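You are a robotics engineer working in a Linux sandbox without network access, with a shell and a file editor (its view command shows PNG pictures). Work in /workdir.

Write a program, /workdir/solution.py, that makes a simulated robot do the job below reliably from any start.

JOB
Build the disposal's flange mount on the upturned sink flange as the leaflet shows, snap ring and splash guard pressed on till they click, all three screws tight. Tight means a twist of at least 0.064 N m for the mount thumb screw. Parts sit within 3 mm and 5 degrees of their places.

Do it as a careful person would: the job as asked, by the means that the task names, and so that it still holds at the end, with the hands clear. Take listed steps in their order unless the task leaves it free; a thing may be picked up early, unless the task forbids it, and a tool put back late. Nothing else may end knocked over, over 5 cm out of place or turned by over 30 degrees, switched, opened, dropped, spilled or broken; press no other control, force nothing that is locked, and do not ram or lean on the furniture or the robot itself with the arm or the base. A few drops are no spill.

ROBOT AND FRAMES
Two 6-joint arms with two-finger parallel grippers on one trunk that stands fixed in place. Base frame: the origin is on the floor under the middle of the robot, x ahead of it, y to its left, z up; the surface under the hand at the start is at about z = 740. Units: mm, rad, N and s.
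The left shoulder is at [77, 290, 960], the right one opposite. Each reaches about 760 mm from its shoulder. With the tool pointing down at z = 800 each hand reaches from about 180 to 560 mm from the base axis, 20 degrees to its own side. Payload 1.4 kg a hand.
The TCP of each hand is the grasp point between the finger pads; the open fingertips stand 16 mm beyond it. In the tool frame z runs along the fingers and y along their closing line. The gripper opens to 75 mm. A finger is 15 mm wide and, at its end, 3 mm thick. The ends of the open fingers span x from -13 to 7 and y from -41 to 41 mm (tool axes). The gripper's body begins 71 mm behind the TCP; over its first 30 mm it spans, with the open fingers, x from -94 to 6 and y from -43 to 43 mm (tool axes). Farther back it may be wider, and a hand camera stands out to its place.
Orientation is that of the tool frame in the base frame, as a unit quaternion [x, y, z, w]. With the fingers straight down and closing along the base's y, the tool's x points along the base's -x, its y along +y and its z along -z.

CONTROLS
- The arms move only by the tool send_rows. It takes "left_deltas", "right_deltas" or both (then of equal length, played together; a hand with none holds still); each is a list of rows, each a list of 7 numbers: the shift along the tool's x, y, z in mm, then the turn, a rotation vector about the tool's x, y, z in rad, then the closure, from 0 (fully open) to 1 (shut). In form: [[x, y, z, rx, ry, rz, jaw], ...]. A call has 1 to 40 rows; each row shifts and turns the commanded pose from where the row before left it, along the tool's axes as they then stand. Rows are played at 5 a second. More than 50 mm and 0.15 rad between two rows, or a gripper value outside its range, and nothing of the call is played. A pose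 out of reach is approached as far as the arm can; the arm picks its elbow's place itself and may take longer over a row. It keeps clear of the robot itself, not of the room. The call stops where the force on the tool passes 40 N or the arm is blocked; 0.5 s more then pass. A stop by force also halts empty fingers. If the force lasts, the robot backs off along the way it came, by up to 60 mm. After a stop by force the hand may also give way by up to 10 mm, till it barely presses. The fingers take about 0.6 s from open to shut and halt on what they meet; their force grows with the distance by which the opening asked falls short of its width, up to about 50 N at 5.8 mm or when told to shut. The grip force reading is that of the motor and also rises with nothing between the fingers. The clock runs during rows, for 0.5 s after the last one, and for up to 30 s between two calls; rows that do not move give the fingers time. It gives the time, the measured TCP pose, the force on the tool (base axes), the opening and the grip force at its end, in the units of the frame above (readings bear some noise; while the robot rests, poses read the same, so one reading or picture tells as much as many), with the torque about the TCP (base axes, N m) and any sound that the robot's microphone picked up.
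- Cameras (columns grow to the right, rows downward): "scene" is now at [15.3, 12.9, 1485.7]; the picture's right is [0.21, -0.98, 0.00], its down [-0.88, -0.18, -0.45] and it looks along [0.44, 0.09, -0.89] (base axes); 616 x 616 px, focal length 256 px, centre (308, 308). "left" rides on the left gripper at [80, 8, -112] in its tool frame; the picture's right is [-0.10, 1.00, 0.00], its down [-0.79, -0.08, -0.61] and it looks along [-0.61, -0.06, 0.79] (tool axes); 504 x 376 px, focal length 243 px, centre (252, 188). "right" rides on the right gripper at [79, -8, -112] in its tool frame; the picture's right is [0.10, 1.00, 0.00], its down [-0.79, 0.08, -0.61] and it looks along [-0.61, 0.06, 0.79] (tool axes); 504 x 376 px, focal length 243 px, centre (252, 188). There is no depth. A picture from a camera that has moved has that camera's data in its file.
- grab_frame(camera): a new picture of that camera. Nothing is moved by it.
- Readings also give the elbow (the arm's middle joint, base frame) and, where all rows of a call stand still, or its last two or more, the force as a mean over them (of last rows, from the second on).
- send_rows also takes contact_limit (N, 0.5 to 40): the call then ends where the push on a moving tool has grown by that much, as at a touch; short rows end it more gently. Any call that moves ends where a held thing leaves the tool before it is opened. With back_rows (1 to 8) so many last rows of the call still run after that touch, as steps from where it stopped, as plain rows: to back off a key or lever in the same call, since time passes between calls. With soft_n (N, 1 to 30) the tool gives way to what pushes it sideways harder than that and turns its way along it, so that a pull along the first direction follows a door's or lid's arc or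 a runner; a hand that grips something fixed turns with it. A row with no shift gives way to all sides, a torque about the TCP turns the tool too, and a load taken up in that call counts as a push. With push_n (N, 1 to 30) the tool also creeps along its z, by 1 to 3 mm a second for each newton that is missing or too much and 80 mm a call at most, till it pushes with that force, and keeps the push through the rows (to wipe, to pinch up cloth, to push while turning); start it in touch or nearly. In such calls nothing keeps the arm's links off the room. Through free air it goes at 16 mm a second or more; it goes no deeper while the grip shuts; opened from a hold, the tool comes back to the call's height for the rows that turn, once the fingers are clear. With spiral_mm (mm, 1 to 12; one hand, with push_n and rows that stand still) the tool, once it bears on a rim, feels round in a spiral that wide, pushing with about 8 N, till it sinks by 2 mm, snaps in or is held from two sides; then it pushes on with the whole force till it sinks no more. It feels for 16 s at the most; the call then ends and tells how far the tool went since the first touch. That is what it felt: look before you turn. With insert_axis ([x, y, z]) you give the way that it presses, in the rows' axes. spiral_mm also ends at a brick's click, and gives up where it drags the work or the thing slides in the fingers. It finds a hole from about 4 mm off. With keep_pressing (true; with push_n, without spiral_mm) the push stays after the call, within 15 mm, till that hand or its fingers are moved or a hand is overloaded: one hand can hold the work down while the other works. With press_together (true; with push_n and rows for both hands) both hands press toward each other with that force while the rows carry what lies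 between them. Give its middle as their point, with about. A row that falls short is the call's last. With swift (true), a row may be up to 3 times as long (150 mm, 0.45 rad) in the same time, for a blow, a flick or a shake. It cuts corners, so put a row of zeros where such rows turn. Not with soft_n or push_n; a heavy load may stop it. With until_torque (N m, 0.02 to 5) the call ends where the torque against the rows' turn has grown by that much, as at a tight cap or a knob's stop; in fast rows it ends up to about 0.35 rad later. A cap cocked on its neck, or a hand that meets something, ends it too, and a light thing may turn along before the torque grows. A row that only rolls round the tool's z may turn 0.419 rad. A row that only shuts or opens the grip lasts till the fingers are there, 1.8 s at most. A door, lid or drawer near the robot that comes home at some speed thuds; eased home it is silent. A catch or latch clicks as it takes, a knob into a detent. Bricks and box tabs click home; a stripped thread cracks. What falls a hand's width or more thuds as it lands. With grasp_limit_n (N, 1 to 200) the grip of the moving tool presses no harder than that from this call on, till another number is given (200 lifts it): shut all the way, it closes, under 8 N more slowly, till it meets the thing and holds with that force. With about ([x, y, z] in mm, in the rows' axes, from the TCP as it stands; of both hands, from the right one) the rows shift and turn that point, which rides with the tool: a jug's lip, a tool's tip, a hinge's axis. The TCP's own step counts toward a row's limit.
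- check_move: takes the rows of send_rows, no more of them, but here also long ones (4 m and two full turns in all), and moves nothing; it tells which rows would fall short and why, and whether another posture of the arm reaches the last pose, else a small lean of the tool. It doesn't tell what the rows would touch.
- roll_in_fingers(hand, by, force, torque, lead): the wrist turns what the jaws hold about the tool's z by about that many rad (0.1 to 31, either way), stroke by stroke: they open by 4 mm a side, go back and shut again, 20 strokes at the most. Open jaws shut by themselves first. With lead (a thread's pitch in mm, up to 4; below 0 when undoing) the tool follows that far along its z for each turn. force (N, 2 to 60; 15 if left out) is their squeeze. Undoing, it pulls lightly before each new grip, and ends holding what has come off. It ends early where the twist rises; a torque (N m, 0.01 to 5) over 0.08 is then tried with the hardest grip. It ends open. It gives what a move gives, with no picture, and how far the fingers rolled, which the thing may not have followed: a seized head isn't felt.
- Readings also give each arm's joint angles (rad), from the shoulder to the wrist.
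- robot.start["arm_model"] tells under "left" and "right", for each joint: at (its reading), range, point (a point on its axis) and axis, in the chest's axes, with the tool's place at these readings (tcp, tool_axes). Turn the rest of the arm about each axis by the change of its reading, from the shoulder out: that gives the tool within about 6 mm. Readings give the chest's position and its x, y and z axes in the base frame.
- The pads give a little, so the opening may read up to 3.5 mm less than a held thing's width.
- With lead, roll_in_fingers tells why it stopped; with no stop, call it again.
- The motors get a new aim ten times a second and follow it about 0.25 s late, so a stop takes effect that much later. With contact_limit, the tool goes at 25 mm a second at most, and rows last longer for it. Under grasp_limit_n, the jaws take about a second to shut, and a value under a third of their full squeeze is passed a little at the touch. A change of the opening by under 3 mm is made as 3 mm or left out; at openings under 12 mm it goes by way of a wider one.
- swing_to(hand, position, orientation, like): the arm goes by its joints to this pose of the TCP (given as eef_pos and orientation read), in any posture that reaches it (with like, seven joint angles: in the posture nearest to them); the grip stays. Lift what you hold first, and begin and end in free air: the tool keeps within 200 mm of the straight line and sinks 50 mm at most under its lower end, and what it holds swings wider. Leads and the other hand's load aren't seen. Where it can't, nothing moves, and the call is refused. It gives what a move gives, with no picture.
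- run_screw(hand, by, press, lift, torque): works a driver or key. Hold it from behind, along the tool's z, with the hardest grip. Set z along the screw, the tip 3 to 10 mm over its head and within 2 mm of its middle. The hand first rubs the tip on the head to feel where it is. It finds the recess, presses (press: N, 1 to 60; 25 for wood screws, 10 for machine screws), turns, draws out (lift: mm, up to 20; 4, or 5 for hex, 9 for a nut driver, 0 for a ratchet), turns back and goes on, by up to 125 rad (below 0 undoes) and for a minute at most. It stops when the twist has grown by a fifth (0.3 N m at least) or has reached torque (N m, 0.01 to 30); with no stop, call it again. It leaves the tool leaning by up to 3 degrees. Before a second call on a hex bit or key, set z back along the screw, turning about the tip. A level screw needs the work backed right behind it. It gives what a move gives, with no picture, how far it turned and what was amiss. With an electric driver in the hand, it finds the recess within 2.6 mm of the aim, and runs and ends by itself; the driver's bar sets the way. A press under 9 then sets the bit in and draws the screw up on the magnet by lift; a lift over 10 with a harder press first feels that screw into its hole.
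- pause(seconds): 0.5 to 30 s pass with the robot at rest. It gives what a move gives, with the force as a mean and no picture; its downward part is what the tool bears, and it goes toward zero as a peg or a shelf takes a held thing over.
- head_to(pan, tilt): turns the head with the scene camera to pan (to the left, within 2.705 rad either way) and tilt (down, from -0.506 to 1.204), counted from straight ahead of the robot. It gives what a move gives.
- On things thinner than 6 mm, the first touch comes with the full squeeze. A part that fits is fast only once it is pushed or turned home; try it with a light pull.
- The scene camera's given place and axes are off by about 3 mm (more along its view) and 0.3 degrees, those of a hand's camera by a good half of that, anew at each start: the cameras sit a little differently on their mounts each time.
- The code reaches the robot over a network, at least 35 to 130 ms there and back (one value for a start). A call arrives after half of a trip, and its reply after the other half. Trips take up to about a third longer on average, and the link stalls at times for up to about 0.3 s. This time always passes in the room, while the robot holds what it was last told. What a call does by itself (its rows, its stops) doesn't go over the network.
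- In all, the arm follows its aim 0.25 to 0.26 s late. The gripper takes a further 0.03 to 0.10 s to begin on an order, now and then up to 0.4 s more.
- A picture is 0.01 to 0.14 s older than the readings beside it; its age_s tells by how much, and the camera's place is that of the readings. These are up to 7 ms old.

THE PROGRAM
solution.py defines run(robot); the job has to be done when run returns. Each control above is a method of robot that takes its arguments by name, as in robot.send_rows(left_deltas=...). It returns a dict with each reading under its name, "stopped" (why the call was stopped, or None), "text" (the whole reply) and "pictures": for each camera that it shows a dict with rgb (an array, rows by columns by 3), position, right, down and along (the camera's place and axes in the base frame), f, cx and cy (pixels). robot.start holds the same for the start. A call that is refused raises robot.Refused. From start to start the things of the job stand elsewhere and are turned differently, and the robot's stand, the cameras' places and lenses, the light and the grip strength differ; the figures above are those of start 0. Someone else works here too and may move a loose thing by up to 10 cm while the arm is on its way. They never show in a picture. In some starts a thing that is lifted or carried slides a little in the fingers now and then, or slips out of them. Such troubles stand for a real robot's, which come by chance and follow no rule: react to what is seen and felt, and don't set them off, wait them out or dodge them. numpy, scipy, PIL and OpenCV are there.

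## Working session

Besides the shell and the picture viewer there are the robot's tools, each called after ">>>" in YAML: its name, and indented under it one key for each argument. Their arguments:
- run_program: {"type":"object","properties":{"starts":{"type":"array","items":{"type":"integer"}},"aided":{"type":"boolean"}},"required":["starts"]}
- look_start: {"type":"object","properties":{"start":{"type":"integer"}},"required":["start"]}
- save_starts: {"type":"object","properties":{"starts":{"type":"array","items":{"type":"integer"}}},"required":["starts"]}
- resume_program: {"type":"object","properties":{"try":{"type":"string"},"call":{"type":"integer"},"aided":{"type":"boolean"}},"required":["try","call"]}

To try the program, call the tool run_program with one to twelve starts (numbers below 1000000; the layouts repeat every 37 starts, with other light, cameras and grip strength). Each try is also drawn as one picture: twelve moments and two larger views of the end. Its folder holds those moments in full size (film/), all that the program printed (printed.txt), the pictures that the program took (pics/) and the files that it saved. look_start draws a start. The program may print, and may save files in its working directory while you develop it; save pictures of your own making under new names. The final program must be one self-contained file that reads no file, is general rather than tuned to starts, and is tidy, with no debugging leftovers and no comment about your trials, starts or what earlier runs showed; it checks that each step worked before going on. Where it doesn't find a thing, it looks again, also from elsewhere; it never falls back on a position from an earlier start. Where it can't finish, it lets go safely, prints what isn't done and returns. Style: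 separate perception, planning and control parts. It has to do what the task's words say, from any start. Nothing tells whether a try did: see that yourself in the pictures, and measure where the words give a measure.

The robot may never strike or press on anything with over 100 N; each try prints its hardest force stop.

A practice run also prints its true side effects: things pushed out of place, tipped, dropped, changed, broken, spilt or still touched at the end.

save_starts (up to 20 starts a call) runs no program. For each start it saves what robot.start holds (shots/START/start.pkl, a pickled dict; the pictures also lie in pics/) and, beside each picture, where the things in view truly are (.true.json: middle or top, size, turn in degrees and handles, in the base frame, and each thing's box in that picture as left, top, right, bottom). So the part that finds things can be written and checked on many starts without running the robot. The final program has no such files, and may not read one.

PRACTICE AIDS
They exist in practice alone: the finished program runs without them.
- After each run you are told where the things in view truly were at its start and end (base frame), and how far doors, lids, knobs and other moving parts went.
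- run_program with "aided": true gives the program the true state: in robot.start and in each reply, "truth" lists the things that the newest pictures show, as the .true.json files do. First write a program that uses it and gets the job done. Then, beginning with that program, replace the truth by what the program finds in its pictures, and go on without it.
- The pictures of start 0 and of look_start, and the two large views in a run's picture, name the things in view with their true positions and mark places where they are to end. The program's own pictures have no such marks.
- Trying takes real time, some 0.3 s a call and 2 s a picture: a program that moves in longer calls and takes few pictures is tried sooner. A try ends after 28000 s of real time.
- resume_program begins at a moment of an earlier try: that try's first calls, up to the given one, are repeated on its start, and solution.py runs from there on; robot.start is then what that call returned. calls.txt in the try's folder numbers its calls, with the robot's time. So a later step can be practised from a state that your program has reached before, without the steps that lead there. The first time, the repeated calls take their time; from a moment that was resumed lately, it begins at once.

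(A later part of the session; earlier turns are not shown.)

```bash
cd /workdir; cat src/a_geometry.py src/b_shapes.py src/c_view.py
```

```text
"""Builds the disposal's flange mount on the upturned sink flange.

Units are mm, rad and N. A pose is a 4 x 4 matrix. The parts of this file:
geometry, perception, planning, control, and the job itself.
"""
import itertools
import math
from dataclasses import dataclass
from typing import Optional, Sequence

import cv2
import numpy as np
from scipy.spatial.transform import Rotation

# ======================================================================
# Geometry
# ======================================================================

TABLE = 740.0
CHEST_FRONT, CHEST_TOP = 158.0, 878.0
UP = np.array([0.0, 0.0, 1.0])
DEG = math.pi / 180


def rotation(vector):
    return cv2.Rodrigues(np.array(vector, float))[0]


def rotation_vector(matrix):
    return Rotation.from_matrix(matrix[:3, :3]).as_rotvec()


def pose(matrix=np.eye(3), place=(0, 0, 0)):
    result = np.eye(4)
    result[:3, :3], result[:3, 3] = matrix[:3, :3], place
    return result


def shift(x, y, z):
    return pose(place=(x, y, z))


def turn(x=0.0, y=0.0, z=0.0):
    return pose(rotation((x, y, z)))


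def level(x, y, z, yaw):
    return pose(rotation((0, 0, yaw)), (x, y, z))


def inverse(frame):
    return pose(frame[:3, :3].T, -frame[:3, :3].T @ frame[:3, 3])


def apply(frame, points):
    return np.asarray(points, float) @ frame[:3, :3].T + frame[:3, 3]


def nudged(frame, step):
    """The frame, shifted by step[:3] and turned about its origin by step[3:]."""
    return pose(rotation(step[3:]) @ frame[:3, :3], frame[:3, 3] + step[:3])


def offset(frame, origin):
    """The step that nudges origin to frame."""
    return np.r_[frame[:3, 3] - origin[:3, 3], rotation_vector(frame[:3, :3] @ origin[:3, :3].T)]


def yaw_of(frame):
    return math.atan2(frame[1, 0] - frame[0, 1], frame[0, 0] + frame[1, 1])


def laid(frame, height):
    """The frame, made level at a height."""
    return level(*frame[:2, 3], height, yaw_of(frame))


def tilt_of(frame):
    return math.acos(min(1.0, abs(frame[2, 2])))


def wrap(angle, period=2 * math.pi):
    return (angle + period / 2) % period - period / 2


def norm(vector):
    return float(np.linalg.norm(vector))


DOWN = turn(y=math.pi)


# ======================================================================
# Perception: what the things look like
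# ======================================================================

# How an edge differs from its outside, in brightness, warmth and greenness.
ANY, BRIGHT, DARK = (0, 0, 0), (1, 0, 0), (-1, 0, 0)
WARM, COOL, RED, BLACK = (0, 1, 0), (0, -1, 0), (0, 0.6, -0.8), (-0.8, 0, -0.6)
# An edge counts always, where its wall faces the camera, or where it faces away.
ALWAYS, FRONT, BACK = 0, 1, -1


class Shape:
    """Points on a thing's edges, and the solid rings that may hide them.

    Key edges belong to the marks that tell how the thing is turned; folds counts the turns that look alike.
    """

    def __init__(self, folds=0):
        self.rows, self.posts, self.solids, self.tabs = np.zeros((0, 14)), [], [], []
        self.folds, self.mark, self.skin = folds, None, None

    def _add(self, points, tangents, normals, look, side, key):
        tail = np.tile([*look, side, key], (len(points), 1))
        self.rows = np.vstack([self.rows, np.hstack([points, tangents, normals, tail])])

    def circle(self, radius, z, look, side=ALWAYS, centre=(0, 0), hole=False, key=False, density=2):
        count = max(12, int(round(radius)) * density)
        angle = np.arange(count) * 2 * math.pi / count
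        out = np.c_[np.cos(angle), np.sin(angle), 0 * angle]
        self._add(radius * out + [*centre, z], np.cross(UP, out), -out if hole else out, look, side, key)

    def line(self, start, end, normal, look, side=ALWAYS, count=5, key=False):
        start, end = np.array(start, float), np.array(end, float)
        share = (np.arange(count)[:, None] + 1) / (count + 1)
        ones = np.ones((count, 1))
        self._add(start + share * (end - start), ones * (end - start) / norm(end - start),
                  ones * normal, look, side, key)

    def square(self, half, z, look, side, count=20):
        for out in (-1, 1):
            self.line((out * half, -half, z), (out * half, half, z), (out, 0, 0), look, side, count)
            self.line((-half, out * half, z), (half, out * half, z), (0, out, 0), look, side, count)

    def wall(self, radius, bottom, top, look, **options):
        """The outline of a round wall: its foot in front and its top behind."""
        self.circle(radius, bottom, look, FRONT, **options)
        self.circle(radius, top, look, BACK, **options)

    def post(self, radius, bottom, top, look, centre=(0, 0), count=5, key=False):
        """An upright cylinder, whose side edges depend on the viewpoint."""
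        self.posts.append((np.array(centre, float), radius, bottom, top, look, count, key))

    def solid(self, inner, outer, bottom, top, centre=(0, 0)):
        self.solids.append((np.array(centre, float), inner, outer, bottom, top))

    def colour(self, radius, z, low, high):
        """A circle on the thing's face, and the bounds of the brightness, warmth and greenness there."""
        angle = np.arange(36) * 10 * DEG
        self.skin = np.c_[radius * np.cos(angle), radius * np.sin(angle), z + 0 * angle], low, high

    def hides(self, points, eye, slack=0.3, count=None):
        hidden, ray = np.zeros(len(points), bool), eye - points
        rise = np.where(np.abs(ray[:, 2]) < 1e-6, 1e-6, ray[:, 2])
        for centre, inner, outer, bottom, top in self.solids[:count]:
            a, b = (bottom + slack - points[:, 2]) / rise, (top - slack - points[:, 2]) / rise
            enter, leave = np.maximum(np.minimum(a, b), 0), np.minimum(np.maximum(a, b), 1)
            start, run = points[:, :2] - centre, ray[:, :2]
            closest = np.clip(-(start * run).sum(1) / ((run * run).sum(1) + 1e-9), enter, leave)
            near, first, last = (np.hypot(*(start + run * t[:, None]).T) for t in (closest, enter, leave))
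            hidden |= (leave > enter) & (near < outer - slack) & (np.maximum(first, last) > inner + slack)
        return hidden

    def gap(self, points):
        """The least distance of these points from the thing."""
        least = math.inf
        for centre, inner, outer, bottom, top in self.solids + self.tabs:
            radius, z = np.hypot(*(points[:, :2] - centre).T), points[:, 2]
            least = min(least, np.hypot(radius - radius.clip(inner, outer), z - z.clip(bottom, top)).min())
        return least

    def edges(self, eye):
        """The rows of the edge points that can be seen from eye."""
        sides = Shape()
        for centre, radius, bottom, top, look, count, key in self.posts:
            towards = eye[:2] - centre
            if norm(towards) > 3 * radius:
                for sign in (-1, 1):
                    angle = math.atan2(towards[1], towards[0]) + sign * math.acos(radius / norm(towards))
                    out = np.array([math.cos(angle), math.sin(angle)])
                    foot = centre + radius * out
                    sides.line((*foot, bottom), (*foot, top), (*out, 0), look, count=count, key=key)
        rows = np.vstack([self.rows, sides.rows])
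        facing = ((eye - rows[:, :3]) * rows[:, 6:9]).sum(1)
        return rows[(rows[:, 12] * facing >= 0) & ~self.hides(rows[:, :3], eye)]


NECK_RADIUS, NECK_BORE, NECK_TOP = 42.0, 38.75, 74.0
LUG_RING, LUG_TOP = 56.7, 16.0
LUG_ANGLES = np.array([90, 210, 330]) * DEG
SCREW_LENGTH, HEAD_FOOT, SEATED_SCREW = 50.5, 42.0, 41.5
GREY = (0.42, -0.1, -0.04), (1.0, 0.13, 0.09)


def board_shape():
    shape = Shape(folds=4)
    shape.square(100, 30, WARM, BACK)
    shape.square(99.9, -0.4, WARM, FRONT, count=10)
    shape.square(82.1, 32.4, COOL, BACK)
    shape.square(81.85, 31.2, COOL, FRONT)
    shape.circle(NECK_BORE, NECK_TOP - 0.8, BRIGHT, hole=True, key=True)
    shape.solid(NECK_BORE, NECK_RADIUS, 30, NECK_TOP - 0.8)
    shape.solid(-1, 100, 0, 30)
    return shape


def tabbed_ring_shape(inner, outer, half_width, tab_inner, tab_outer, height, look, mark_look, colours):
    """A flat ring with an upright tab on its x axis."""
    shape, thickness, middle = Shape(folds=1), 2.8, (tab_inner + tab_outer) / 2
    shape.wall(outer, 0, thickness, look)
    shape.wall(inner, 0, thickness, look, hole=True)
    shape.solid(inner, outer, 0, thickness)
    section = [(middle, z) for z in np.arange(4, height - 0.5, 1.0)]
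    for sign in (-1, 1):
        y, out = sign * half_width, (0, sign, 0)
        shape.line((middle, y, thickness), (middle, y, height), out, look, count=4, key=True)
        if tab_inner > outer:
            shape.line((outer, y, 0), (tab_outer, y, 0), out, look, FRONT, key=True)
            shape.line((outer, y, thickness), (tab_inner, y, thickness), out, look, BACK, key=True)
            section += [(r, 1.5) for r in np.linspace(outer + 3, middle, 5)]
    shape.line((tab_outer, -half_width, height), (tab_outer, half_width, height), (1, 0, 0), look, BACK, key=True)
    shape.line((tab_inner, -half_width, height), (tab_inner, half_width, height), (-1, 0, 0), look, BACK, key=True)
    shape.tabs.append((np.array([middle, 0]), -1, half_width, 0, height))
    shape.mark = np.array(section), 0.0, half_width / middle, mark_look
    shape.colour((inner + outer) / 2, thickness, *colours)
    return shape


def backup_ring_shape():
    shape = Shape()
    shape.circle(68.4, 12.3, ANY)
    shape.circle(64.8, 12.3, ANY, FRONT, hole=True)
    shape.circle(64.8, 2.5, ANY, FRONT, hole=True)
    shape.wall(43.15, 1.1, 2.4, ANY, hole=True)
    shape.solid(43.15, 68.4, 0, 2.4)
    shape.solid(64.8, 68.4, 0, 12.3)
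    shape.colour(50, 2.5, *GREY)
    return shape


def add_screw(shape, centre, tip, key=False, density=2):
    """Adds a screw's head, shank and collar to a shape."""
    collar, foot, top = tip + 17, tip + HEAD_FOOT, tip + SCREW_LENGTH
    shape.circle(9.55, top + 0.1, ANY, centre=centre, key=key, density=density)
    shape.circle(9.6, foot - 0.4, ANY, FRONT, centre, key=key)
    shape.post(9.7, foot, top, ANY, centre, 3, key)
    shape.post(2.85, collar, foot, ANY, centre, 7, key)
    shape.circle(5, collar, ANY, centre=centre, key=key)
    shape.solid(-1, 9.7, foot, top, centre)
    shape.solid(-1, 2.8, tip, top, centre)
    shape.solid(-1, 5, collar - 2, collar, centre)


def mounting_ring_shape(screws=()):
    """The ring with any screws in it, each given by its lug's angle and the height of its tip over the ring's underside."""
    shape, top = Shape(folds=3), LUG_TOP - 0.7
    centres = LUG_RING * np.c_[np.cos(LUG_ANGLES), np.sin(LUG_ANGLES)]
    shape.wall(50.3, 0.3, top, WARM)
    shape.circle(50.4, top + 0.2, BRIGHT, FRONT)
    shape.wall(42.6, 1, top, WARM, hole=True)
    shape.circle(42.5, top - 0.8, BRIGHT, FRONT, hole=True)
    shape.solid(42.6, 50.3, 0, top)
    for centre in centres:
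        shape.wall(6.8, 0.5, top, WARM, centre=centre, key=True)
        shape.circle(6.85, top, BRIGHT, FRONT, centre, key=True)
        shape.wall(3.35, top - 1.1, top - 0.1, BRIGHT, centre=centre, hole=True, key=True)
        shape.post(6.7, 0, top, WARM, centre, count=3, key=True)
        shape.solid(4.2, 6.8, 0, top, centre)
    places = shape.rows[:, :2]
    off_wall = np.linalg.norm(places, axis=1) > 51.1
    off_lugs = np.linalg.norm(places[:, None] - centres, axis=2).min(1) > 7.5
    shape.rows = shape.rows[np.where(shape.rows[:, 13] > 0, off_wall, off_lugs)]
    for lug, tip in screws:
        add_screw(shape, LUG_RING * np.array([math.cos(lug), math.sin(lug)]), tip, key=True)
    section = [(r, z) for r in (53, 55, 58, 60) for z in (top, 10, 5)]
    shape.mark = np.array(section), LUG_ANGLES[0], 6 / LUG_RING, WARM
    shape.colour(46.5, top, (0.4, 0.07, 0.025), (1.0, 0.4, 0.15))
    return shape


def guard_shape():
    shape = Shape(folds=8)
    shape.wall(42.5, 8, 11.2, BLACK)
    shape.circle(38.2, 21, BLACK, BACK)
    shape.circle(38.2, 21, BRIGHT, FRONT)
    shape.circle(33, 21, BRIGHT, FRONT, hole=True)
    shape.circle(33, 3.5, DARK, FRONT, hole=True)
    shape.wall(5.4, 0, 3.5, ANY, hole=True)
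    shape.solid(33, 38.2, 0, 21)
    shape.solid(33, 42.5, 8, 11.2)
    shape.solid(5.4, 33, 0, 3.5)
    shape.colour(20, 3.5, (0.15, -0.1, -0.07), (0.54, 0.14, 0.04))
    return shape


def screw_shape(sleeve=False):
    shape = Shape()
    add_screw(shape, (0, 0), 0, density=2 if sleeve else 6)
    if sleeve:
        shape.post(7.3, -3, 15, BLACK)
        shape.wall(7.3, -3, 15, BLACK)
    else:
        shape.post(2.9, 0, 15, ANY, count=6)
        shape.circle(2.7, 0, ANY, FRONT)
    shape.colour(5, SCREW_LENGTH, *GREY)
    return shape


BOARD, BACKUP_RING, MOUNTING_RING, GUARD = board_shape(), backup_ring_shape(), mounting_ring_shape(), guard_shape()
GASKET = tabbed_ring_shape(42.4, 60.0, 8.1, 72.6, 75.8, 16, WARM, RED, ((0.45, 0.17, -0.2), (1.0, 0.5, -0.05)))
SNAP_RING = tabbed_ring_shape(42.55, 46.8, 7.2, 45, 48.3, 14.5, BLACK, BLACK,
                              ((0.15, -0.13, -0.07), (0.85, 0.12, 0.12)))
SCREW, SCREW_IN_SLEEVE = screw_shape(), screw_shape(sleeve=True)


def finger_shape(opening):
    shape = Shape()
    for sign in (-1, 1):
        def at(x, y, z):
            return x, sign * (opening / 2 + y), z
        shape.line(at(6.6, 2.08, 14), at(6.4, 6.21, -8), (0, sign, 0), DARK, count=12)
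        shape.line(at(6.6, 7.34, -14), at(6.6, 20.35, -45), (0, sign, 0), DARK, count=12)
        shape.line(at(-16.3, -0.28, 0), at(-44, 1.67, -30), (0, -sign, 0), DARK, count=12)
        shape.line(at(4.6, 0.3, 16.4), at(4.6, 2.2, 16.4), (0.8, 0, 0.6), DARK, count=3)
    return shape


# ======================================================================
# Perception: pictures and edge fits
# ======================================================================

# The left hand's outline in its own picture, with the jaws open and shut.
HAND_OPEN = np.array([(188, 160), (165, 190), (95, 252), (82, 274), (130, 345), (150, 376), (370, 376),
                      (410, 335), (446, 276), (412, 230), (340, 175), (317, 149), (313, 165), (328, 262),
                      (258, 268), (258, 300), (194, 300), (194, 175)], float)
HAND_SHUT = np.array([(250, 155), (238, 182), (188, 245), (148, 278), (130, 345), (150, 376), (385, 376),
                      (398, 335), (385, 290), (312, 238), (264, 182), (253, 155), (250, 170), (252, 262),
                      (252, 268), (252, 300), (252, 300), (252, 170)], float)


class View:
    """A hand camera's picture with the camera's pose."""

    def __init__(self, picture, camera, side, opening):
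        self.camera, self.focal = camera, picture["f"]
        self.middle = np.array([picture["cx"], picture["cy"]], float)
        image = cv2.GaussianBlur(picture["rgb"].astype(np.float32), (0, 0), 0.6)
        red, green, blue = cv2.split(image)
        total = red + green + blue + 30
        self.channels = np.dstack([np.sqrt(total / 765), (red - blue) / total,
                                   (1.5 * green - 0.75 * (red + blue)) / total])
        self.size = np.array(image.shape[1::-1])
        outline = HAND_SHUT + (HAND_OPEN - HAND_SHUT) * opening / 75
        if side == "right":
            outline = outline * [-1, 1] + [self.size[0], 0]
        hand = cv2.fillPoly(np.zeros(image.shape[:2], np.uint8), [outline.round().astype(np.int32)], 1)
        self.blocked = cv2.dilate(hand, cv2.getStructuringElement(cv2.MORPH_ELLIPSE, (11, 11))) > 0
        self.blocked[:3] = self.blocked[-3:] = self.blocked[:, :3] = self.blocked[:, -3:] = True
        if self.eye[2] > CHEST_TOP:
            self.blocked |= self.ground(self.grid(1), CHEST_TOP)[..., 0] < CHEST_FRONT - 4

    @property
    def eye(self):
        return self.camera[:3, 3]

    def grid(self, step):
        return np.stack(np.meshgrid(np.arange(0, self.size[0], step), np.arange(0, self.size[1], step)), -1) + 0.5

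    def project(self, points):
        local = (points - self.eye) @ self.camera[:3, :3]
        depth = np.where(local[..., 2:] > 10, local[..., 2:], 1e-3)
        return local[..., :2] / depth * self.focal + self.middle

    def ground(self, pixels, height):
        """Where the rays through these pixels meet a level; far away where they do not."""
        rays = np.concatenate([(pixels - self.middle) / self.focal, np.ones_like(pixels[..., :1])], -1)
        rays = rays @ self.camera[:3, :3].T
        return self.eye + rays * (height - self.eye[2]) / np.minimum(rays[..., 2:], -1e-3)

    def shows(self, pixels):
        index = np.clip(pixels, 0, self.size - 1).astype(int)
        return ~self.blocked[index[..., 1], index[..., 0]]

    def sample(self, pixels):
        return cv2.remap(self.channels, np.clip(pixels - 0.5, -9, 999).astype(np.float32), None,
                         cv2.INTER_CUBIC, borderMode=cv2.BORDER_REPLICATE)

    def sees(self, points, others=()):
        """Which points are hidden neither by the hand nor by the others, given as shapes with their poses."""
        seen = self.shows(self.project(points))
        for other, place in others:
            back = inverse(place)
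            seen &= ~other.hides(apply(back, points), apply(back, self.eye), slack=-1.0)
        return seen

    def expect(self, shape, frame, others=(), clip=True):
        """The edge points in view: their rows, pixels and outward directions."""
        rows = shape.edges(apply(inverse(frame), self.eye))
        if clip:
            rows = rows[self.sees(apply(frame, rows[:, :3]), others)]
        points = apply(frame, rows[:, :3])
        pixels = self.project(points)
        along = self.project(points + 0.1 * rows[:, 3:6] @ frame[:3, :3].T) - pixels
        outside = self.project(points + 0.1 * rows[:, 6:9] @ frame[:3, :3].T) - pixels
        out = along[:, ::-1] * [1, -1] / (np.linalg.norm(along, axis=1, keepdims=True) + 1e-12)
        return rows, pixels, out * np.where((out * outside).sum(1, keepdims=True) < 0, -1, 1)

    def find_edges(self, looks, pixels, out, spread):
        """For each point, the distance to the likeliest edge across it, and a weight."""
        if not len(pixels):
            return np.zeros(0), np.zeros(0)
        reach = math.ceil(2.5 * spread) + 1.5
        steps = np.arange(-reach, reach + 0.1, 0.5)
        grid = pixels[:, None] + steps[None, :, None] * out[:, None]
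        beside = (out[:, ::-1] * [1, -1])[:, None]
        profile = sum(self.sample(grid + k * beside) for k in (-1, 0, 1)) / 3
        change = profile[:, :-2] - profile[:, 2:]
        edge = np.where(looks.any(1)[:, None], (change * looks[:, None]).sum(2), np.linalg.norm(change, axis=2))
        before, here, after, steps = edge[:, :-2], edge[:, 1:-1], edge[:, 2:], steps[2:-2]
        peak = (here >= before) & (here > after) & (here > 0.01)
        merit = np.where(peak, np.sqrt(np.abs(here)) * np.exp(-0.5 * (steps / spread) ** 2), 0)
        best = (np.arange(len(pixels)), merit.argmax(1))
        bend = np.minimum(before[best] - 2 * here[best] + after[best], -1e-9)
        distance = steps[best[1]] + np.clip(0.25 * (before[best] - after[best]) / bend, -0.5, 0.5)
        return distance, np.where(merit[best] > 0, np.minimum(1, here[best] / 0.035), 0)

    def sensitivity(self, points, out, origin):
        """How the points move across their edges as their thing is nudged."""
        local = (points - self.eye) @ self.camera[:3, :3]
        gain = np.c_[out, -(out * local[:, :2]).sum(1) / local[:, 2]] * self.focal / local[:, 2:]
        gain = gain @ self.camera[:3, :3].T
        return np.c_[gain, np.cross(points - origin, gain)]


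class Fit:
    """A fitted pose, its information matrix, and the shares of its edges and key edges that the picture bears out."""

    def __init__(self, view, shape, frame, information, agrees, keys):
        self.view, self.shape, self.frame, self.information = view, shape, frame, information
        self.support = agrees.mean() if len(agrees) else 0.0
        self.keyed = agrees[keys].sum() / max(12, keys.sum())
        self.share = len(agrees) / max(1, len(shape.edges(apply(inverse(frame), view.eye))))
        self.merit = self.support * min(1.0, 1.3 * self.share) ** 0.5

    def colour(self, others=()):
        """The face's middling brightness, warmth and greenness."""
        points = apply(self.frame, self.shape.skin[0])
        points = points[self.view.sees(points, others)]
        return np.median(self.view.sample(self.view.project(points)[None])[0], 0) if len(points) else np.full(3, -9.0)

    def has_colour(self, others=()):
        colour, (_, low, high) = self.colour(others), self.shape.skin
        return bool(np.all((low <= colour) & (colour <= high)))


def fit_shape(view, shape, frame, leeway, spreads=(4, 2.5, 1.5, 1, 1), others=(), prior=None, pivot=None, keys=True):
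    """Fits a shape to the picture's edges.

    Leeway is the spread of the three shifts and three turns away from the prior pose, along and about
    the axes of the pivot. Without keys, the marks that depend on the thing's turn are left out.
    """
    prior = frame if prior is None else prior
    pivot = shift(*prior[:3, 3]) if pivot is None else pivot
    axes, lever = pivot[:3, :3].T, pivot[:3, 3] - prior[:3, 3]
    motion = np.block([[axes, axes @ np.cross(np.eye(3), lever).T], [0 * axes, axes]])
    stiffness = motion.T @ np.diag(1 / np.array(leeway, float) ** 2) @ motion
    for spread in spreads:
        rows, pixels, out = view.expect(shape, frame, others)
        used = (rows[:, 13] == 0) | keys
        rows, pixels, out = rows[used], pixels[used], out[used]
        distance, strength = view.find_edges(rows[:, 9:12], pixels, out, spread)
        target = pixels + distance[:, None] * out
        scale = max(0.35, 0.35 * spread)
        for _ in range(3):
            points = apply(frame, rows[:, :3])
            miss = ((target - view.project(points)) * out).sum(1)
            weight = strength / (1 + (miss / scale) ** 2) / (2 * scale) ** 2
            slope = view.sensitivity(points, out, frame[:3, 3])
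            information = slope.T @ (slope * weight[:, None])
            pull = slope.T @ (weight * miss) + stiffness @ offset(prior, frame)
            frame = nudged(frame, np.linalg.solve(information + stiffness, pull))
    return Fit(view, shape, frame, information, (strength > 0.3) * np.exp(-0.5 * (miss / 0.7) ** 2), rows[:, 13] > 0)
```

```bash
cd /workdir; cat src/d_find.py
```

```text
# ======================================================================
# Perception: finding things
# ======================================================================

def likely_places(view, shape, frame, reach, count, keys=False):
    """The best few places within reach of a pose, at its height and attitude, by the edges around them."""
    coarse = float(np.clip(1.7 * view.focal / norm(view.eye - frame[:3, 3]), 1.0, 3.0))
    smooth = cv2.GaussianBlur(view.channels, (0, 0), 0.8 * coarse)
    slopes = np.stack(np.gradient(smooth, axis=(1, 0)), -1) * coarse
    places, tile = view.ground(view.grid(round(2 * coarse)), frame[2, 3]), 24
    wanted = np.linalg.norm(places - frame[:3, 3], axis=-1) < reach
    scores = np.zeros(wanted.shape, np.float32)
    for top, left in itertools.product(range(0, scores.shape[0], tile), range(0, scores.shape[1], tile)):
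        area = np.s_[top:top + tile, left:left + tile]
        spots = places[area][wanted[area]]
        if not len(spots):
            continue
        rows, _, out = view.expect(shape, pose(frame, spots.mean(0)), clip=False)
        used = np.flatnonzero((rows[:, 13] == 0) | keys)
        used = used[np.linspace(0, len(used) - 1, min(len(used), 56)).astype(int)]
        looks, out = rows[used, 9:12], out[used]
        at = view.project(spots[:, None] + rows[used, :3] @ frame[:3, :3].T)
        seen, index = view.shows(at), np.clip(at, 0, view.size - 1).astype(int)
        slope = slopes[index[..., 1], index[..., 0]]
        across = -np.einsum("gncd,nd->gnc", slope, out)
        along = np.linalg.norm(np.einsum("gncd,nd->gnc", slope, out[:, ::-1] * [1, -1]), axis=2)
        edge = np.where(looks.any(1), (across * looks).sum(2), np.linalg.norm(across, axis=2))
        votes = np.clip((edge - along) / 0.012, 0, 1) * seen
        scores[area][wanted[area]] = votes.sum(1) / np.maximum(seen.sum(1), 0.75 * len(used))
    peaks = np.flatnonzero((scores == cv2.dilate(scores, np.ones((5, 5)))) & (scores > 0.15))
    peaks = peaks[np.argsort(-scores.flat[peaks])[:count]]
    return [(scores.flat[peak], pose(frame, places.reshape(-1, 3)[peak])) for peak in peaks]


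def search(view, shape, frame, reach, leeway, others=(), count=5, keys=False):
    """Fits of a shape within reach of a pose, the best first."""
    fits = [fit_shape(view, shape, place, leeway, (4, 3, 2, 1.5, 1, 1), others, keys=keys)
            for _, place in likely_places(view, shape, frame, reach, count, keys)]
    return sorted((fit for fit in fits if fit.has_colour(others)), key=lambda fit: -fit.merit)


def find_board(view, near, others=()):
    """The board's fit, turned as nearly like the given pose as its square allows, or None."""
    def fit_from(frame):
        return fit_shape(view, BOARD, laid(frame, TABLE), [30, 30, 15, 0.06, 0.06, 0.15],
                         (8, 6, 4, 3, 2, 1.5, 1, 1), others)

    best = fit_shape(view, BOARD, near, [6, 6, 4, 0.02, 0.02, 0.03], others=others, prior=laid(near, TABLE))
    if best.merit < 0.65:
        best = max(best, fit_from(near), key=lambda fit: fit.merit)
    if best.merit < 0.58:
        places = [place for yaw in np.arange(-40, 50, 10) * DEG
                  for place in likely_places(view, BOARD, level(*near[:2, 3], TABLE, yaw_of(near) + yaw), 280, 2, True)]
        places = sorted(places, key=lambda place: -place[0])[:4]
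        best = max([best] + [fit_from(frame) for _, frame in places], key=lambda fit: fit.merit)
    return best if best.merit > 0.5 and best.support > 0.58 else None


def label_signs(fit):
    """For each side of the board, from -y round to -x, how much it looks like the labelled one; 0 if unseen."""
    signs, along = np.zeros(4), np.r_[np.arange(-60, 60, 2), np.arange(-96, -87), np.arange(88, 97)]
    face = np.array([(x, -100, z) for x in along for z in range(10, 22, 2)], float)
    for side in range(4):
        frame = fit.frame @ turn(z=side * math.pi / 2)
        towards, points = apply(inverse(frame), fit.view.eye) - (0, -100, 15), apply(frame, face)
        warmth, seen = fit.view.sample(fit.view.project(points)[None])[0, :, 1], fit.view.sees(points)
        middle, ends = warmth[seen & (np.abs(face[:, 0]) < 70)], warmth[seen & (np.abs(face[:, 0]) > 70)]
        if -towards[1] > 0.2 * norm(towards) and len(middle) > 100 and len(ends) > 30:
            signs[side] = np.median(ends) - np.median(middle) - 0.045
    return signs


def tray_points(view):
    """Places on the table that the green trays cover."""
    green = cv2.erode((view.channels[..., 2] > 0.07).astype(np.uint8), np.ones((5, 5))) > 0
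    rows, columns = np.nonzero((green & ~view.blocked)[::3, ::3])
    points = view.ground(3.0 * np.c_[columns, rows], TABLE + 4)
    return points[np.linalg.norm(points - view.eye, axis=1) < 600, :2]


def fit_held(view, shape, tool, held, gripped, others=()):
    """Fits a thing between the fingertips, and tells whether it has slid there since it was gripped.

    What the picture leaves open, such as the distance of a screw, is taken from how it was gripped.
    Only a clearly better fit is believed against that.
    """
    pivot, swivel = tool @ shift(2, 0, 11), 0.001 if shape is SCREW else 0.03 if shape.tabs else 0.15
    firm = [0.3, 1.5, 1, 0.03, 0.04, swivel] if shape is SCREW else [0.8, 0.8, 0.8, 0.03, 0.03, swivel]
    loose = firm if shape is SCREW else [4, 2, 4, 0.06, 0.1, swivel]

    def fit_from(frame, leeway, prior=None, spreads=(4, 2.5, 1.5, 1, 1)):
        return fit_shape(view, shape, frame, leeway, spreads, others, prior, pivot)

    def moved(x, z, roll, pitch):
        return pivot @ shift(x, 0, z) @ turn(roll, pitch) @ inverse(pivot) @ tool @ held

    free, slid = fit_from(tool @ held, loose), False
    if free.support < 0.72:
        if shape is SCREW:
            moves = itertools.product([0], range(0, 13, 3), [0], (0, -0.12, 0.12, -0.25, 0.25, -0.4, 0.4))
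        else:
            moves = itertools.product((0, -5, 5), (0, 7), (0, -0.08, 0.08), (0, -0.12, 0.12))
        free = max([free] + [fit_from(moved(*move), loose) for move in moves], key=lambda fit: fit.merit)
    if shape is SCREW or free.support < 0.6:
        best = fit_from(tool @ held, firm, tool @ gripped)
    else:
        best = fit_from(free.frame, firm, tool @ gripped, (2, 1.5, 1, 1))
    if free.support > max(0.66, best.support + 0.16):
        LOG('      slid: free fit taken %.2f %.2f' % (best.support, free.support))  # dev
        best, slid = free, True
    turned = read_turn(best, np.zeros(360), others) if shape is GUARD else None
    if turned is not None:
        best.frame = turned
    return best, slid


def swept(section, azimuth=0.0):
    """Points given by radius and height, at each degree round the z axis."""
    angle = azimuth + np.arange(360) * DEG
    return np.stack([np.outer(section[:, 0], np.cos(angle)), np.outer(section[:, 0], np.sin(angle)),
                     np.outer(section[:, 1], np.ones(360))], -1).reshape(-1, 3)


def mark_profile(fit, others=()):
    """For each degree by which the ring may be turned from its pose, the evidence for or against its mark there.

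    A mark looks like the ring and stands out from both its flanks; it counts by how many pixels it would fill.
    """
    view, shape, frame = fit.view, fit.shape, fit.frame
    section, azimuth, half, look = shape.mark
    local, half = swept(section, azimuth), round(half / DEG)
    eye, points = apply(inverse(frame), view.eye), apply(frame, local)
    behind = eye + (local - eye) * (eye[2] + 1) / (eye[2] - local[:, 2:])
    free = (view.sees(points, others) & ~shape.hides(behind, eye, slack=-0.4, count=1)).reshape(-1, 360)
    pixels = view.project(points).reshape(-1, 360, 2)
    value = view.sample(pixels) @ look

    def window(first, last):
        total, count = (sum(np.roll(rows, -k, 1) for k in range(first, last + 1)) for rows in (value * free, free))
        return np.where(count > (last - first + 1) / 3, total / np.maximum(count, 1), np.nan)

    inside = window(1 - half, half - 1)
    flanks = np.fmax(window(-2 * half - 2, -half - 2), window(half + 2, 2 * half + 2))
    unlike = np.maximum(0, fit.colour(others) @ look - inside)
    votes = np.tanh((inside - flanks) / 0.12) * np.exp(-0.5 * (unlike / 0.06) ** 2) - 0.4 / shape.folds
    counted, cells = ~np.isnan(votes), np.where(free, pixels.astype(int) @ [1, 1000], -1)
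    area = np.array([len(np.unique(cells[counted[:, k]].take(range(k + 1 - half, k + half), 1, mode="wrap")))
                     for k in range(360)])
    profile = np.nansum(votes, 0) / np.maximum(counted.sum(0), 1) * np.minimum(1, area / 80)
    return np.tile(profile.reshape(shape.folds, -1).sum(0), shape.folds)


def slit_profile(fit, others=()):
    """For each degree by which the guard may be turned from its pose, how well its eight slits show there."""
    view, frame = fit.view, fit.frame
    local = swept(np.array([(radius, 3.0) for radius in range(12, 30)]))
    points = apply(frame, local)
    free = view.sees(points, others) & ~GUARD.hides(local, apply(inverse(frame), view.eye), slack=-1.5, count=2)
    free = free.reshape(-1, 360)
    free &= np.roll(free, 5, 1) & np.roll(free, -5, 1)
    colour = view.sample(view.project(points).reshape(-1, 360, 2))
    line = ((colour - (np.roll(colour, 5, 1) + np.roll(colour, -5, 1)) / 2) * free[..., None]).mean(0)
    return 3 * np.tile(np.linalg.norm(line, axis=1).reshape(8, -1).sum(0), 8)


def read_turn(fit, profile, others=()):
    """Adds a view's evidence to a profile; gives the turned pose once the profile has one clear peak, else None."""
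    shape = fit.shape
    profile += slit_profile(fit, others) if shape is GUARD else mark_profile(fit, others)
    peak, period = profile.argmax(), 360 / shape.folds
    rival = profile[np.abs(wrap(np.arange(360) - peak, period)) > min(20, period / 4)].max()
    LOG('      profile', peak, 'peak %.2f rival %.2f' % (profile[peak], rival))  # dev
    if profile[peak] < 0.25 or profile[peak] < 1.6 * rival:
        return None
    frame = fit.frame @ turn(z=wrap(peak, period) * DEG)
    if shape in (GASKET, MOUNTING_RING):
        frame = fit_shape(fit.view, shape, frame, [2, 2, 2, 0.02, 0.02, 0.06], (2.5, 1.5, 1, 1), others).frame
    return frame
```

```bash
cd /workdir; cat src/e_bench.py src/g_arm.py
```

```text
class Bench:
    """What is known of the things on the table.

    Loose parts are kept as sightings, each a score and a pose; mounted parts as their poses on the board,
    and the screws as their heights in the lugs of the mounting ring.
    """

    def __init__(self, parts):
        self.board, self.trays = None, np.zeros((0, 2))
        self.sightings, self.mounted, self.screws = {part: [] for part in parts}, {}, {}

    @property
    def ring_yaw(self):
        """How the mounting ring is turned on the board."""
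        return yaw_of(self.mounted[MOUNTING])

    @ring_yaw.setter
    def ring_yaw(self, yaw):
        self.mounted[MOUNTING] = level(*self.mounted[MOUNTING][:3, 3], yaw)

    def foot(self, lug=None):
        """The frame on the table under the neck, or under a lug."""
        if lug is None:
            return self.board
        return self.board @ turn(z=self.ring_yaw + lug) @ shift(LUG_RING, 0, 0)

    def place_of(self, part, lug=None):
        return self.board @ self.mounted[part] if lug is None else self.foot(lug) @ shift(0, 0, self.screws[lug])

    def stack(self, without=None):
        """The board and what is on it, but for one part or one lug's screw, as shapes with their poses."""
        return ([(BOARD, self.board)]
                + [(part.shape, self.place_of(part)) for part in self.mounted if part is not without]
                + [(SCREW, self.place_of(THUMB_SCREW, lug)) for lug in self.screws if lug != without])

    def around(self, frame):
        """The things that a hand has to keep clear of when it takes the part at this pose."""
        return self.stack() + [(part.resting_shape, place) for part, sightings in self.sightings.items()
                               for score, place in sightings if score > 0.6 and norm(place[:2, 3] - frame[:2, 3]) > 30]

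    def see_board(self, view, others=(), near=None):
        """Fits the board and notes its pose; None if it is not in view."""
        if near is None:
            near, others = self.board, list(others) + self.stack()[1:]
        fit = find_board(view, near, others)
        LOG('      board', fit and 'sup %.2f merit %.2f %s' % (fit.support, fit.merit, fmt(fit.frame)), TRUE('flange'))  # dev
        if fit:
            SHOW(view, 'board', [(BOARD, fit.frame)])  # dev
            self.board = fit.frame
        return fit

    def track_board(self, view, others=()):
        """The same from close by, where little of it shows, after a short move of the hand."""
        fit = fit_shape(view, BOARD, self.board, [2, 2, 1, 0.006, 0.006, 0.008], (3, 2, 1.2, 1),
                        list(others) + self.stack()[1:])
        LOG('      track', 'sup %.2f share %.2f key %.2f %s' % (fit.support, fit.share, fit.keyed, fmt(fit.frame)), TRUE('flange'))  # dev
        if fit.support < 0.6 or fit.share < 0.15:
            return self.see_board(view, others)
        SHOW(view, 'track', [(BOARD, fit.frame)])  # dev
        self.board = fit.frame
        return fit

    def see_mounted(self, view, part, lug=None, play=3.0):
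        """Fits a mounted part near its noted place, in a view in which the board has been seen."""
        leeway = [1.0, 1.0, play, 0.03, 0.03, part.leeway(0, True)[5]]
        fit = fit_shape(view, part.shape, self.place_of(part, lug), leeway,
                        others=self.stack(part if lug is None else lug))
        LOG('      mounted', part.name, 'sup %.2f share %.2f' % (fit.support, fit.share), fmt(inverse(self.board) @ fit.frame), TRUE(part.name, True))  # dev
        SHOW(view, 'mounted', [(part.shape, fit.frame)])  # dev
        return fit

    def see_lugs(self, view, others=()):
        """Notes how the mounting ring, with its screws, is turned now; tells whether that is clear."""
        shape = mounting_ring_shape([(lug, height - MOUNTING.seat) for lug, height in self.screws.items()])
        others = list(others) + [thing for thing in self.stack(MOUNTING) if thing[0] is not SCREW]
        fits = []
        for change in sorted(range(-56, 57, 7), key=abs):
            frame = self.board @ level(0, 0, MOUNTING.seat, self.ring_yaw + change * DEG)
            fits.append(fit_shape(view, shape, frame, [1, 1, 0.15, 0.002, 0.002, 0.05], others=others))
            if fits[-1].keyed > 0.6:
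                break
        best = max(fits, key=lambda fit: fit.keyed)
        rival = max([fit.keyed for fit in fits if abs(yaw_of(inverse(best.frame) @ fit.frame)) > 8 * DEG] + [0.23])
        clear = best.keyed > min(0.45, 1.3 * rival)
        if clear:
            self.mounted[MOUNTING] = laid(inverse(self.board) @ best.frame, MOUNTING.seat)
        LOG('      lugs', 'sup %.2f key %.2f rival %.2f n %d' % (best.support, best.keyed, rival, len(fits)), fmt(inverse(self.board) @ best.frame), TRUE('mounting ring', True))  # dev
        SHOW(view, 'lugs', [(MOUNTING_RING, best.frame)])  # dev
        return clear

    def note(self, part, frame, score):
        """Adds a sighting, which replaces those at the same place and inherits their scores."""
        score += self.forget(part, frame)
        self.sightings[part].append((score, frame))

    def forget(self, part, frame):
        same = [norm(place[:2, 3] - frame[:2, 3]) < 25 for _, place in self.sightings[part]]
        score = sum(score for (score, _), here in zip(self.sightings[part], same) if here)
        self.sightings[part] = [sighting for sighting, here in zip(self.sightings[part], same) if not here]
        return score

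    def find(self, view, part, near, reach, count=5):
        """The good fits of a loose part within reach of a point, the best first, one for each place."""
        found = []
        for fit in search(view, part.resting_shape, shift(*near[:2], TABLE + part.lying), reach, part.leeway(10),
                          self.stack(), count):
            place = fit.frame[:3, 3]
            if (fit.support > 0.55 and fit.merit > 0.45 and norm(place[:2] - self.board[:2, 3]) > 90 and place[0] < 700
                    and all(norm(place - other.frame[:3, 3]) > 25 for other in found)):
                found.append(fit)
                LOG('      found', part.name, 'sup %.2f merit %.2f' % (fit.support, fit.merit), fmt(fit.frame), TRUE(part.name))  # dev
        SHOW(view, 'find', [(part.resting_shape, fit.frame) for fit in found])  # dev
        return found

    def scan(self, view, near, parts):
        """Notes the trays and the loose parts that a wide view shows."""
        self.trays = np.vstack([self.trays, tray_points(view)])
        for part in parts:
            for fit in self.find(view, part, near, 330, 14 if part.shape is SCREW else 6):
                self.note(part, fit.frame, fit.merit)

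    def refit(self, view, part, frame):
        """A loose part's pose, from a view close to where it was last seen; None if it is not there."""
        shape, others = part.resting_shape, self.stack()
        fits = [fit_shape(view, shape, frame, part.leeway(4, True), others=others)]
        if fits[0].support < 0.7:
            fits += search(view, shape, frame, 20, part.leeway(6, True), others, 4, keys=True)
        fit = max(fits, key=lambda fit: fit.merit)
        LOG('      refit', part.name, 'sup %.2f first %.2f share %.2f' % (fit.support, fits[0].support, fit.share), fmt(fit.frame), TRUE(part.name))  # dev
        SHOW(view, 'refit', [(shape, fit.frame)])  # dev
        return fit.frame if fit.support > 0.5 and fit.has_colour(others) else None


# ======================================================================
# Planning: the arm's model
# ======================================================================

def twist(axis, point, angle):
    matrix = rotation(axis * angle)
    return pose(matrix, point - matrix @ point)


class Kinematics:
    """One arm as its motors read it: a turret, three joints in a plane, and a wrist."""

    def __init__(self, model, chest):
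        self.moving = [i for i, axis in enumerate(model["axis"]) if norm(axis) > 0.5]
        self.rest, self.limits, points, axes = (np.array(model[k], float)[self.moving]
                                                for k in ("at", "range", "point", "axis"))
        self.points, self.axes = points + chest, axes / np.linalg.norm(axes, axis=1, keepdims=True)
        self.tool = pose(Rotation.from_matrix(np.array(model["tool_axes"]).T).as_matrix(),
                         np.array(model["tcp"]) + chest)
        self.base = self.points[0]
        along = np.linalg.lstsq(np.c_[self.axes[4], -self.axes[5]], self.points[5] - self.points[4], rcond=None)[0]
        wrist = self.points[4] + along[0] * self.axes[4]
        self.wrist = apply(inverse(self.tool), wrist)
        self.ahead = np.cross(self.axes[1], UP)
        chain = np.diff([*self.points[:4], wrist], axis=0)
        self.links = chain @ self.ahead + 1j * chain[:, 2]

    def forward(self, joints):
        """The tool's pose, and a point on each joint's axis with that axis."""
        frame, points, axes = np.eye(4), [], []
        for point, axis, angle in zip(self.points, self.axes, joints - self.rest):
            points.append(apply(frame, point))
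            axes.append(frame[:3, :3] @ axis)
            frame = frame @ twist(axis, point, angle)
        return frame @ self.tool, np.array(points), np.array(axes)

    def solve(self, target):
        """The joint angles for a pose with the elbow up, or None beyond the arm's length."""
        wrist = apply(target, self.wrist) - self.base
        heading = math.atan2(wrist[1], wrist[0])
        ahead = np.array([math.cos(heading), math.sin(heading), 0])
        pointing, resting = target[:3, 2], self.tool[:3, 2]
        pitch = -np.angle(complex(pointing @ ahead, pointing[2]) / complex(resting @ self.ahead, resting[2]))
        span = complex(wrist @ ahead, wrist[2]) - self.links[0] - self.links[3] * np.exp(-1j * pitch)
        upper, fore, length = abs(self.links[1]), abs(self.links[2]), abs(span)
        if not 30 < length < upper + fore - 0.01:
            return None
        raised = np.angle(span) + math.acos((upper ** 2 + length ** 2 - fore ** 2) / (2 * upper * length))
        shoulder = -wrap(raised - np.angle(self.links[1]))
        elbow = -wrap(np.angle((span - upper * np.exp(1j * raised)) / self.links[2])) - shoulder
        turret = wrap(heading - math.atan2(self.ahead[1], self.ahead[0])) * self.axes[0, 2]
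        left = rotation(self.axes[1] * -pitch) @ rotation(self.axes[0] * -turret) @ target[:3, :3]
        swing = math.atan2(np.cross(resting, left[:, 2]) @ self.axes[4], resting @ left[:, 2])
        roll = rotation_vector(rotation(self.axes[4] * -swing) @ left @ self.tool[:3, :3].T) @ self.axes[5]
        joints = self.rest + [turret, shoulder, elbow, pitch - shoulder - elbow, swing, roll]
        joints[5] = wrap(joints[5])
        return joints

    def margin(self, joints):
        """How far the joints are from their limits and the elbow from being straight."""
        if joints is None:
            return -1.0
        return min((joints - self.limits[:, 0]).min(), (self.limits[:, 1] - joints).min(), joints[2] - 0.3)


class Calibration:
    """Learns where the tool truly is from pictures of the board, which lies level on the table.

    Unknown are the joints' zeros, the wrist's sag, the shoulder's pose, the camera's mount and the board's place.
    """

    SPREAD = np.array([0.005, 0.02, 0.02, 0.05, 0.05, 0.025, 0.007, 0.007,
                       3, 3, 5, 0.008, 0.012, 0.002, 0.6, 0.6, 0.8, 0.002, 0.002, 0.002])
    EXPECTED = np.array([0, 0.018, -0.01, 0, 0, 0, 0.011, 0.019, 0, 0, 0, 0, -0.012, 0, 0, 0, 0, 0, 0, 0])
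    SLACK = np.array([0.0033, 0.0005, 0, 0.0002, 0.0008, 0.0008])
    NOISE = np.diag(np.array([0.8, 0.8, 1.2, 0.003, 0.003, 0.003]) ** 2)

    def __init__(self, kinematics, mount):
        self.kinematics, self.mount = kinematics, mount
        self.forget()

    def forget(self):
        self.values, self.sightings, self.board, self.misfit = self.EXPECTED.copy(), [], None, 0.0

    def _model(self, joints, way):
        tool, points, axes = self.kinematics.forward(joints)
        weight = np.cross(apply(tool, (-35, 0, -100)) - points[3:5], (0, 0, -0.01))
        load = (weight * axes[3:5]).sum(1)
        angles = self.values[:6] - self.SLACK * way
        angles[3:5] += self.values[6:8] * load
        error = shift(*self.values[8:11]) @ twist(self.values[11:14], points[0], 1.0)
        for axis, point, angle in zip(axes, points, angles):
            error = error @ twist(axis, point, angle)
        return error @ tool, points, axes, load

    def tool(self, joints, way=0.0):
        """The tool's true pose; way tells, from -1 to 1, in which direction each motor last pulled."""
        return self._model(joints, way)[0]

    def camera(self, tool):
        return tool @ nudged(self.mount, self.values[14:20])

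    def joints_for(self, target, way=0.0, passes=3):
        """The joint angles that truly bring the tool to a pose, or None."""
        joints = self.kinematics.solve(target)
        for _ in range(passes):
            if joints is None:
                return None
            joints = self.kinematics.solve(
                self.kinematics.forward(joints)[0] @ inverse(self.tool(joints, way)) @ target)
        return joints

    def learn(self, joints, way, fit):
        """Takes in a fit of the board, seen at these joint angles."""
        covariance = 3 * np.linalg.inv(fit.information + 1e-4 * np.eye(6)) + self.NOISE
        if self.board is None:
            self.board = level(*fit.frame[:2, 3], TABLE, yaw_of(fit.frame))
        self.sightings.append((joints, way, inverse(fit.view.camera) @ fit.frame, np.linalg.inv(covariance)))
        for robust in (False, False, True, True):
            self._improve(robust)

    def agree_with(self, other):
        """Shifts this arm's idea of the table to the other arm's, unless the board was moved in between."""
        gap = other.board[:3, 3] - self.board[:3, 3]
        if norm(gap) < 45:
            self.values[8:11] += gap
            self.board = shift(*gap) @ self.board

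    def _improve(self, robust):
        count = len(self.values)
        normal = np.diag(np.r_[1 / self.SPREAD ** 2, 1e-6, 1e-6, 1e-6])
        pull = np.r_[(self.EXPECTED - self.values) / self.SPREAD ** 2, 0, 0, 0]
        self.misfit = norm((self.EXPECTED - self.values) / self.SPREAD) ** 2
        for joints, way, seen, weight in self.sightings:
            tool, points, axes, load = self._model(joints, way)
            camera = self.camera(tool)
            frame = camera @ seen
            miss, place, slope = offset(frame, self.board), frame[:3, 3], np.zeros((6, count + 3))
            slope[:, :6] = np.c_[np.cross(axes, place - points), axes].T
            slope[:, 6:8] = slope[:, 3:5] * load
            for first, basis, pivot in ((8, np.eye(3), points[0]), (14, tool[:3, :3].T, camera[:3, 3])):
                slope[:3, first:first + 3] = basis.T
                slope[:, first + 3:first + 6] = np.c_[np.cross(basis, place - pivot), basis].T
            slope[[0, 1, 5], [count, count + 1, count + 2]] = -1
            self.misfit += miss @ weight @ miss
            if robust:
                weight = weight / (1 + miss @ weight @ miss / 20)
            normal += slope.T @ weight @ slope
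            pull -= slope.T @ weight @ miss
        step = np.linalg.solve(normal, pull)
        self.values = self.values + step[:count]
        self.board = nudged(self.board, np.r_[step[count:count + 2], 0, 0, 0, step[-1]])
```

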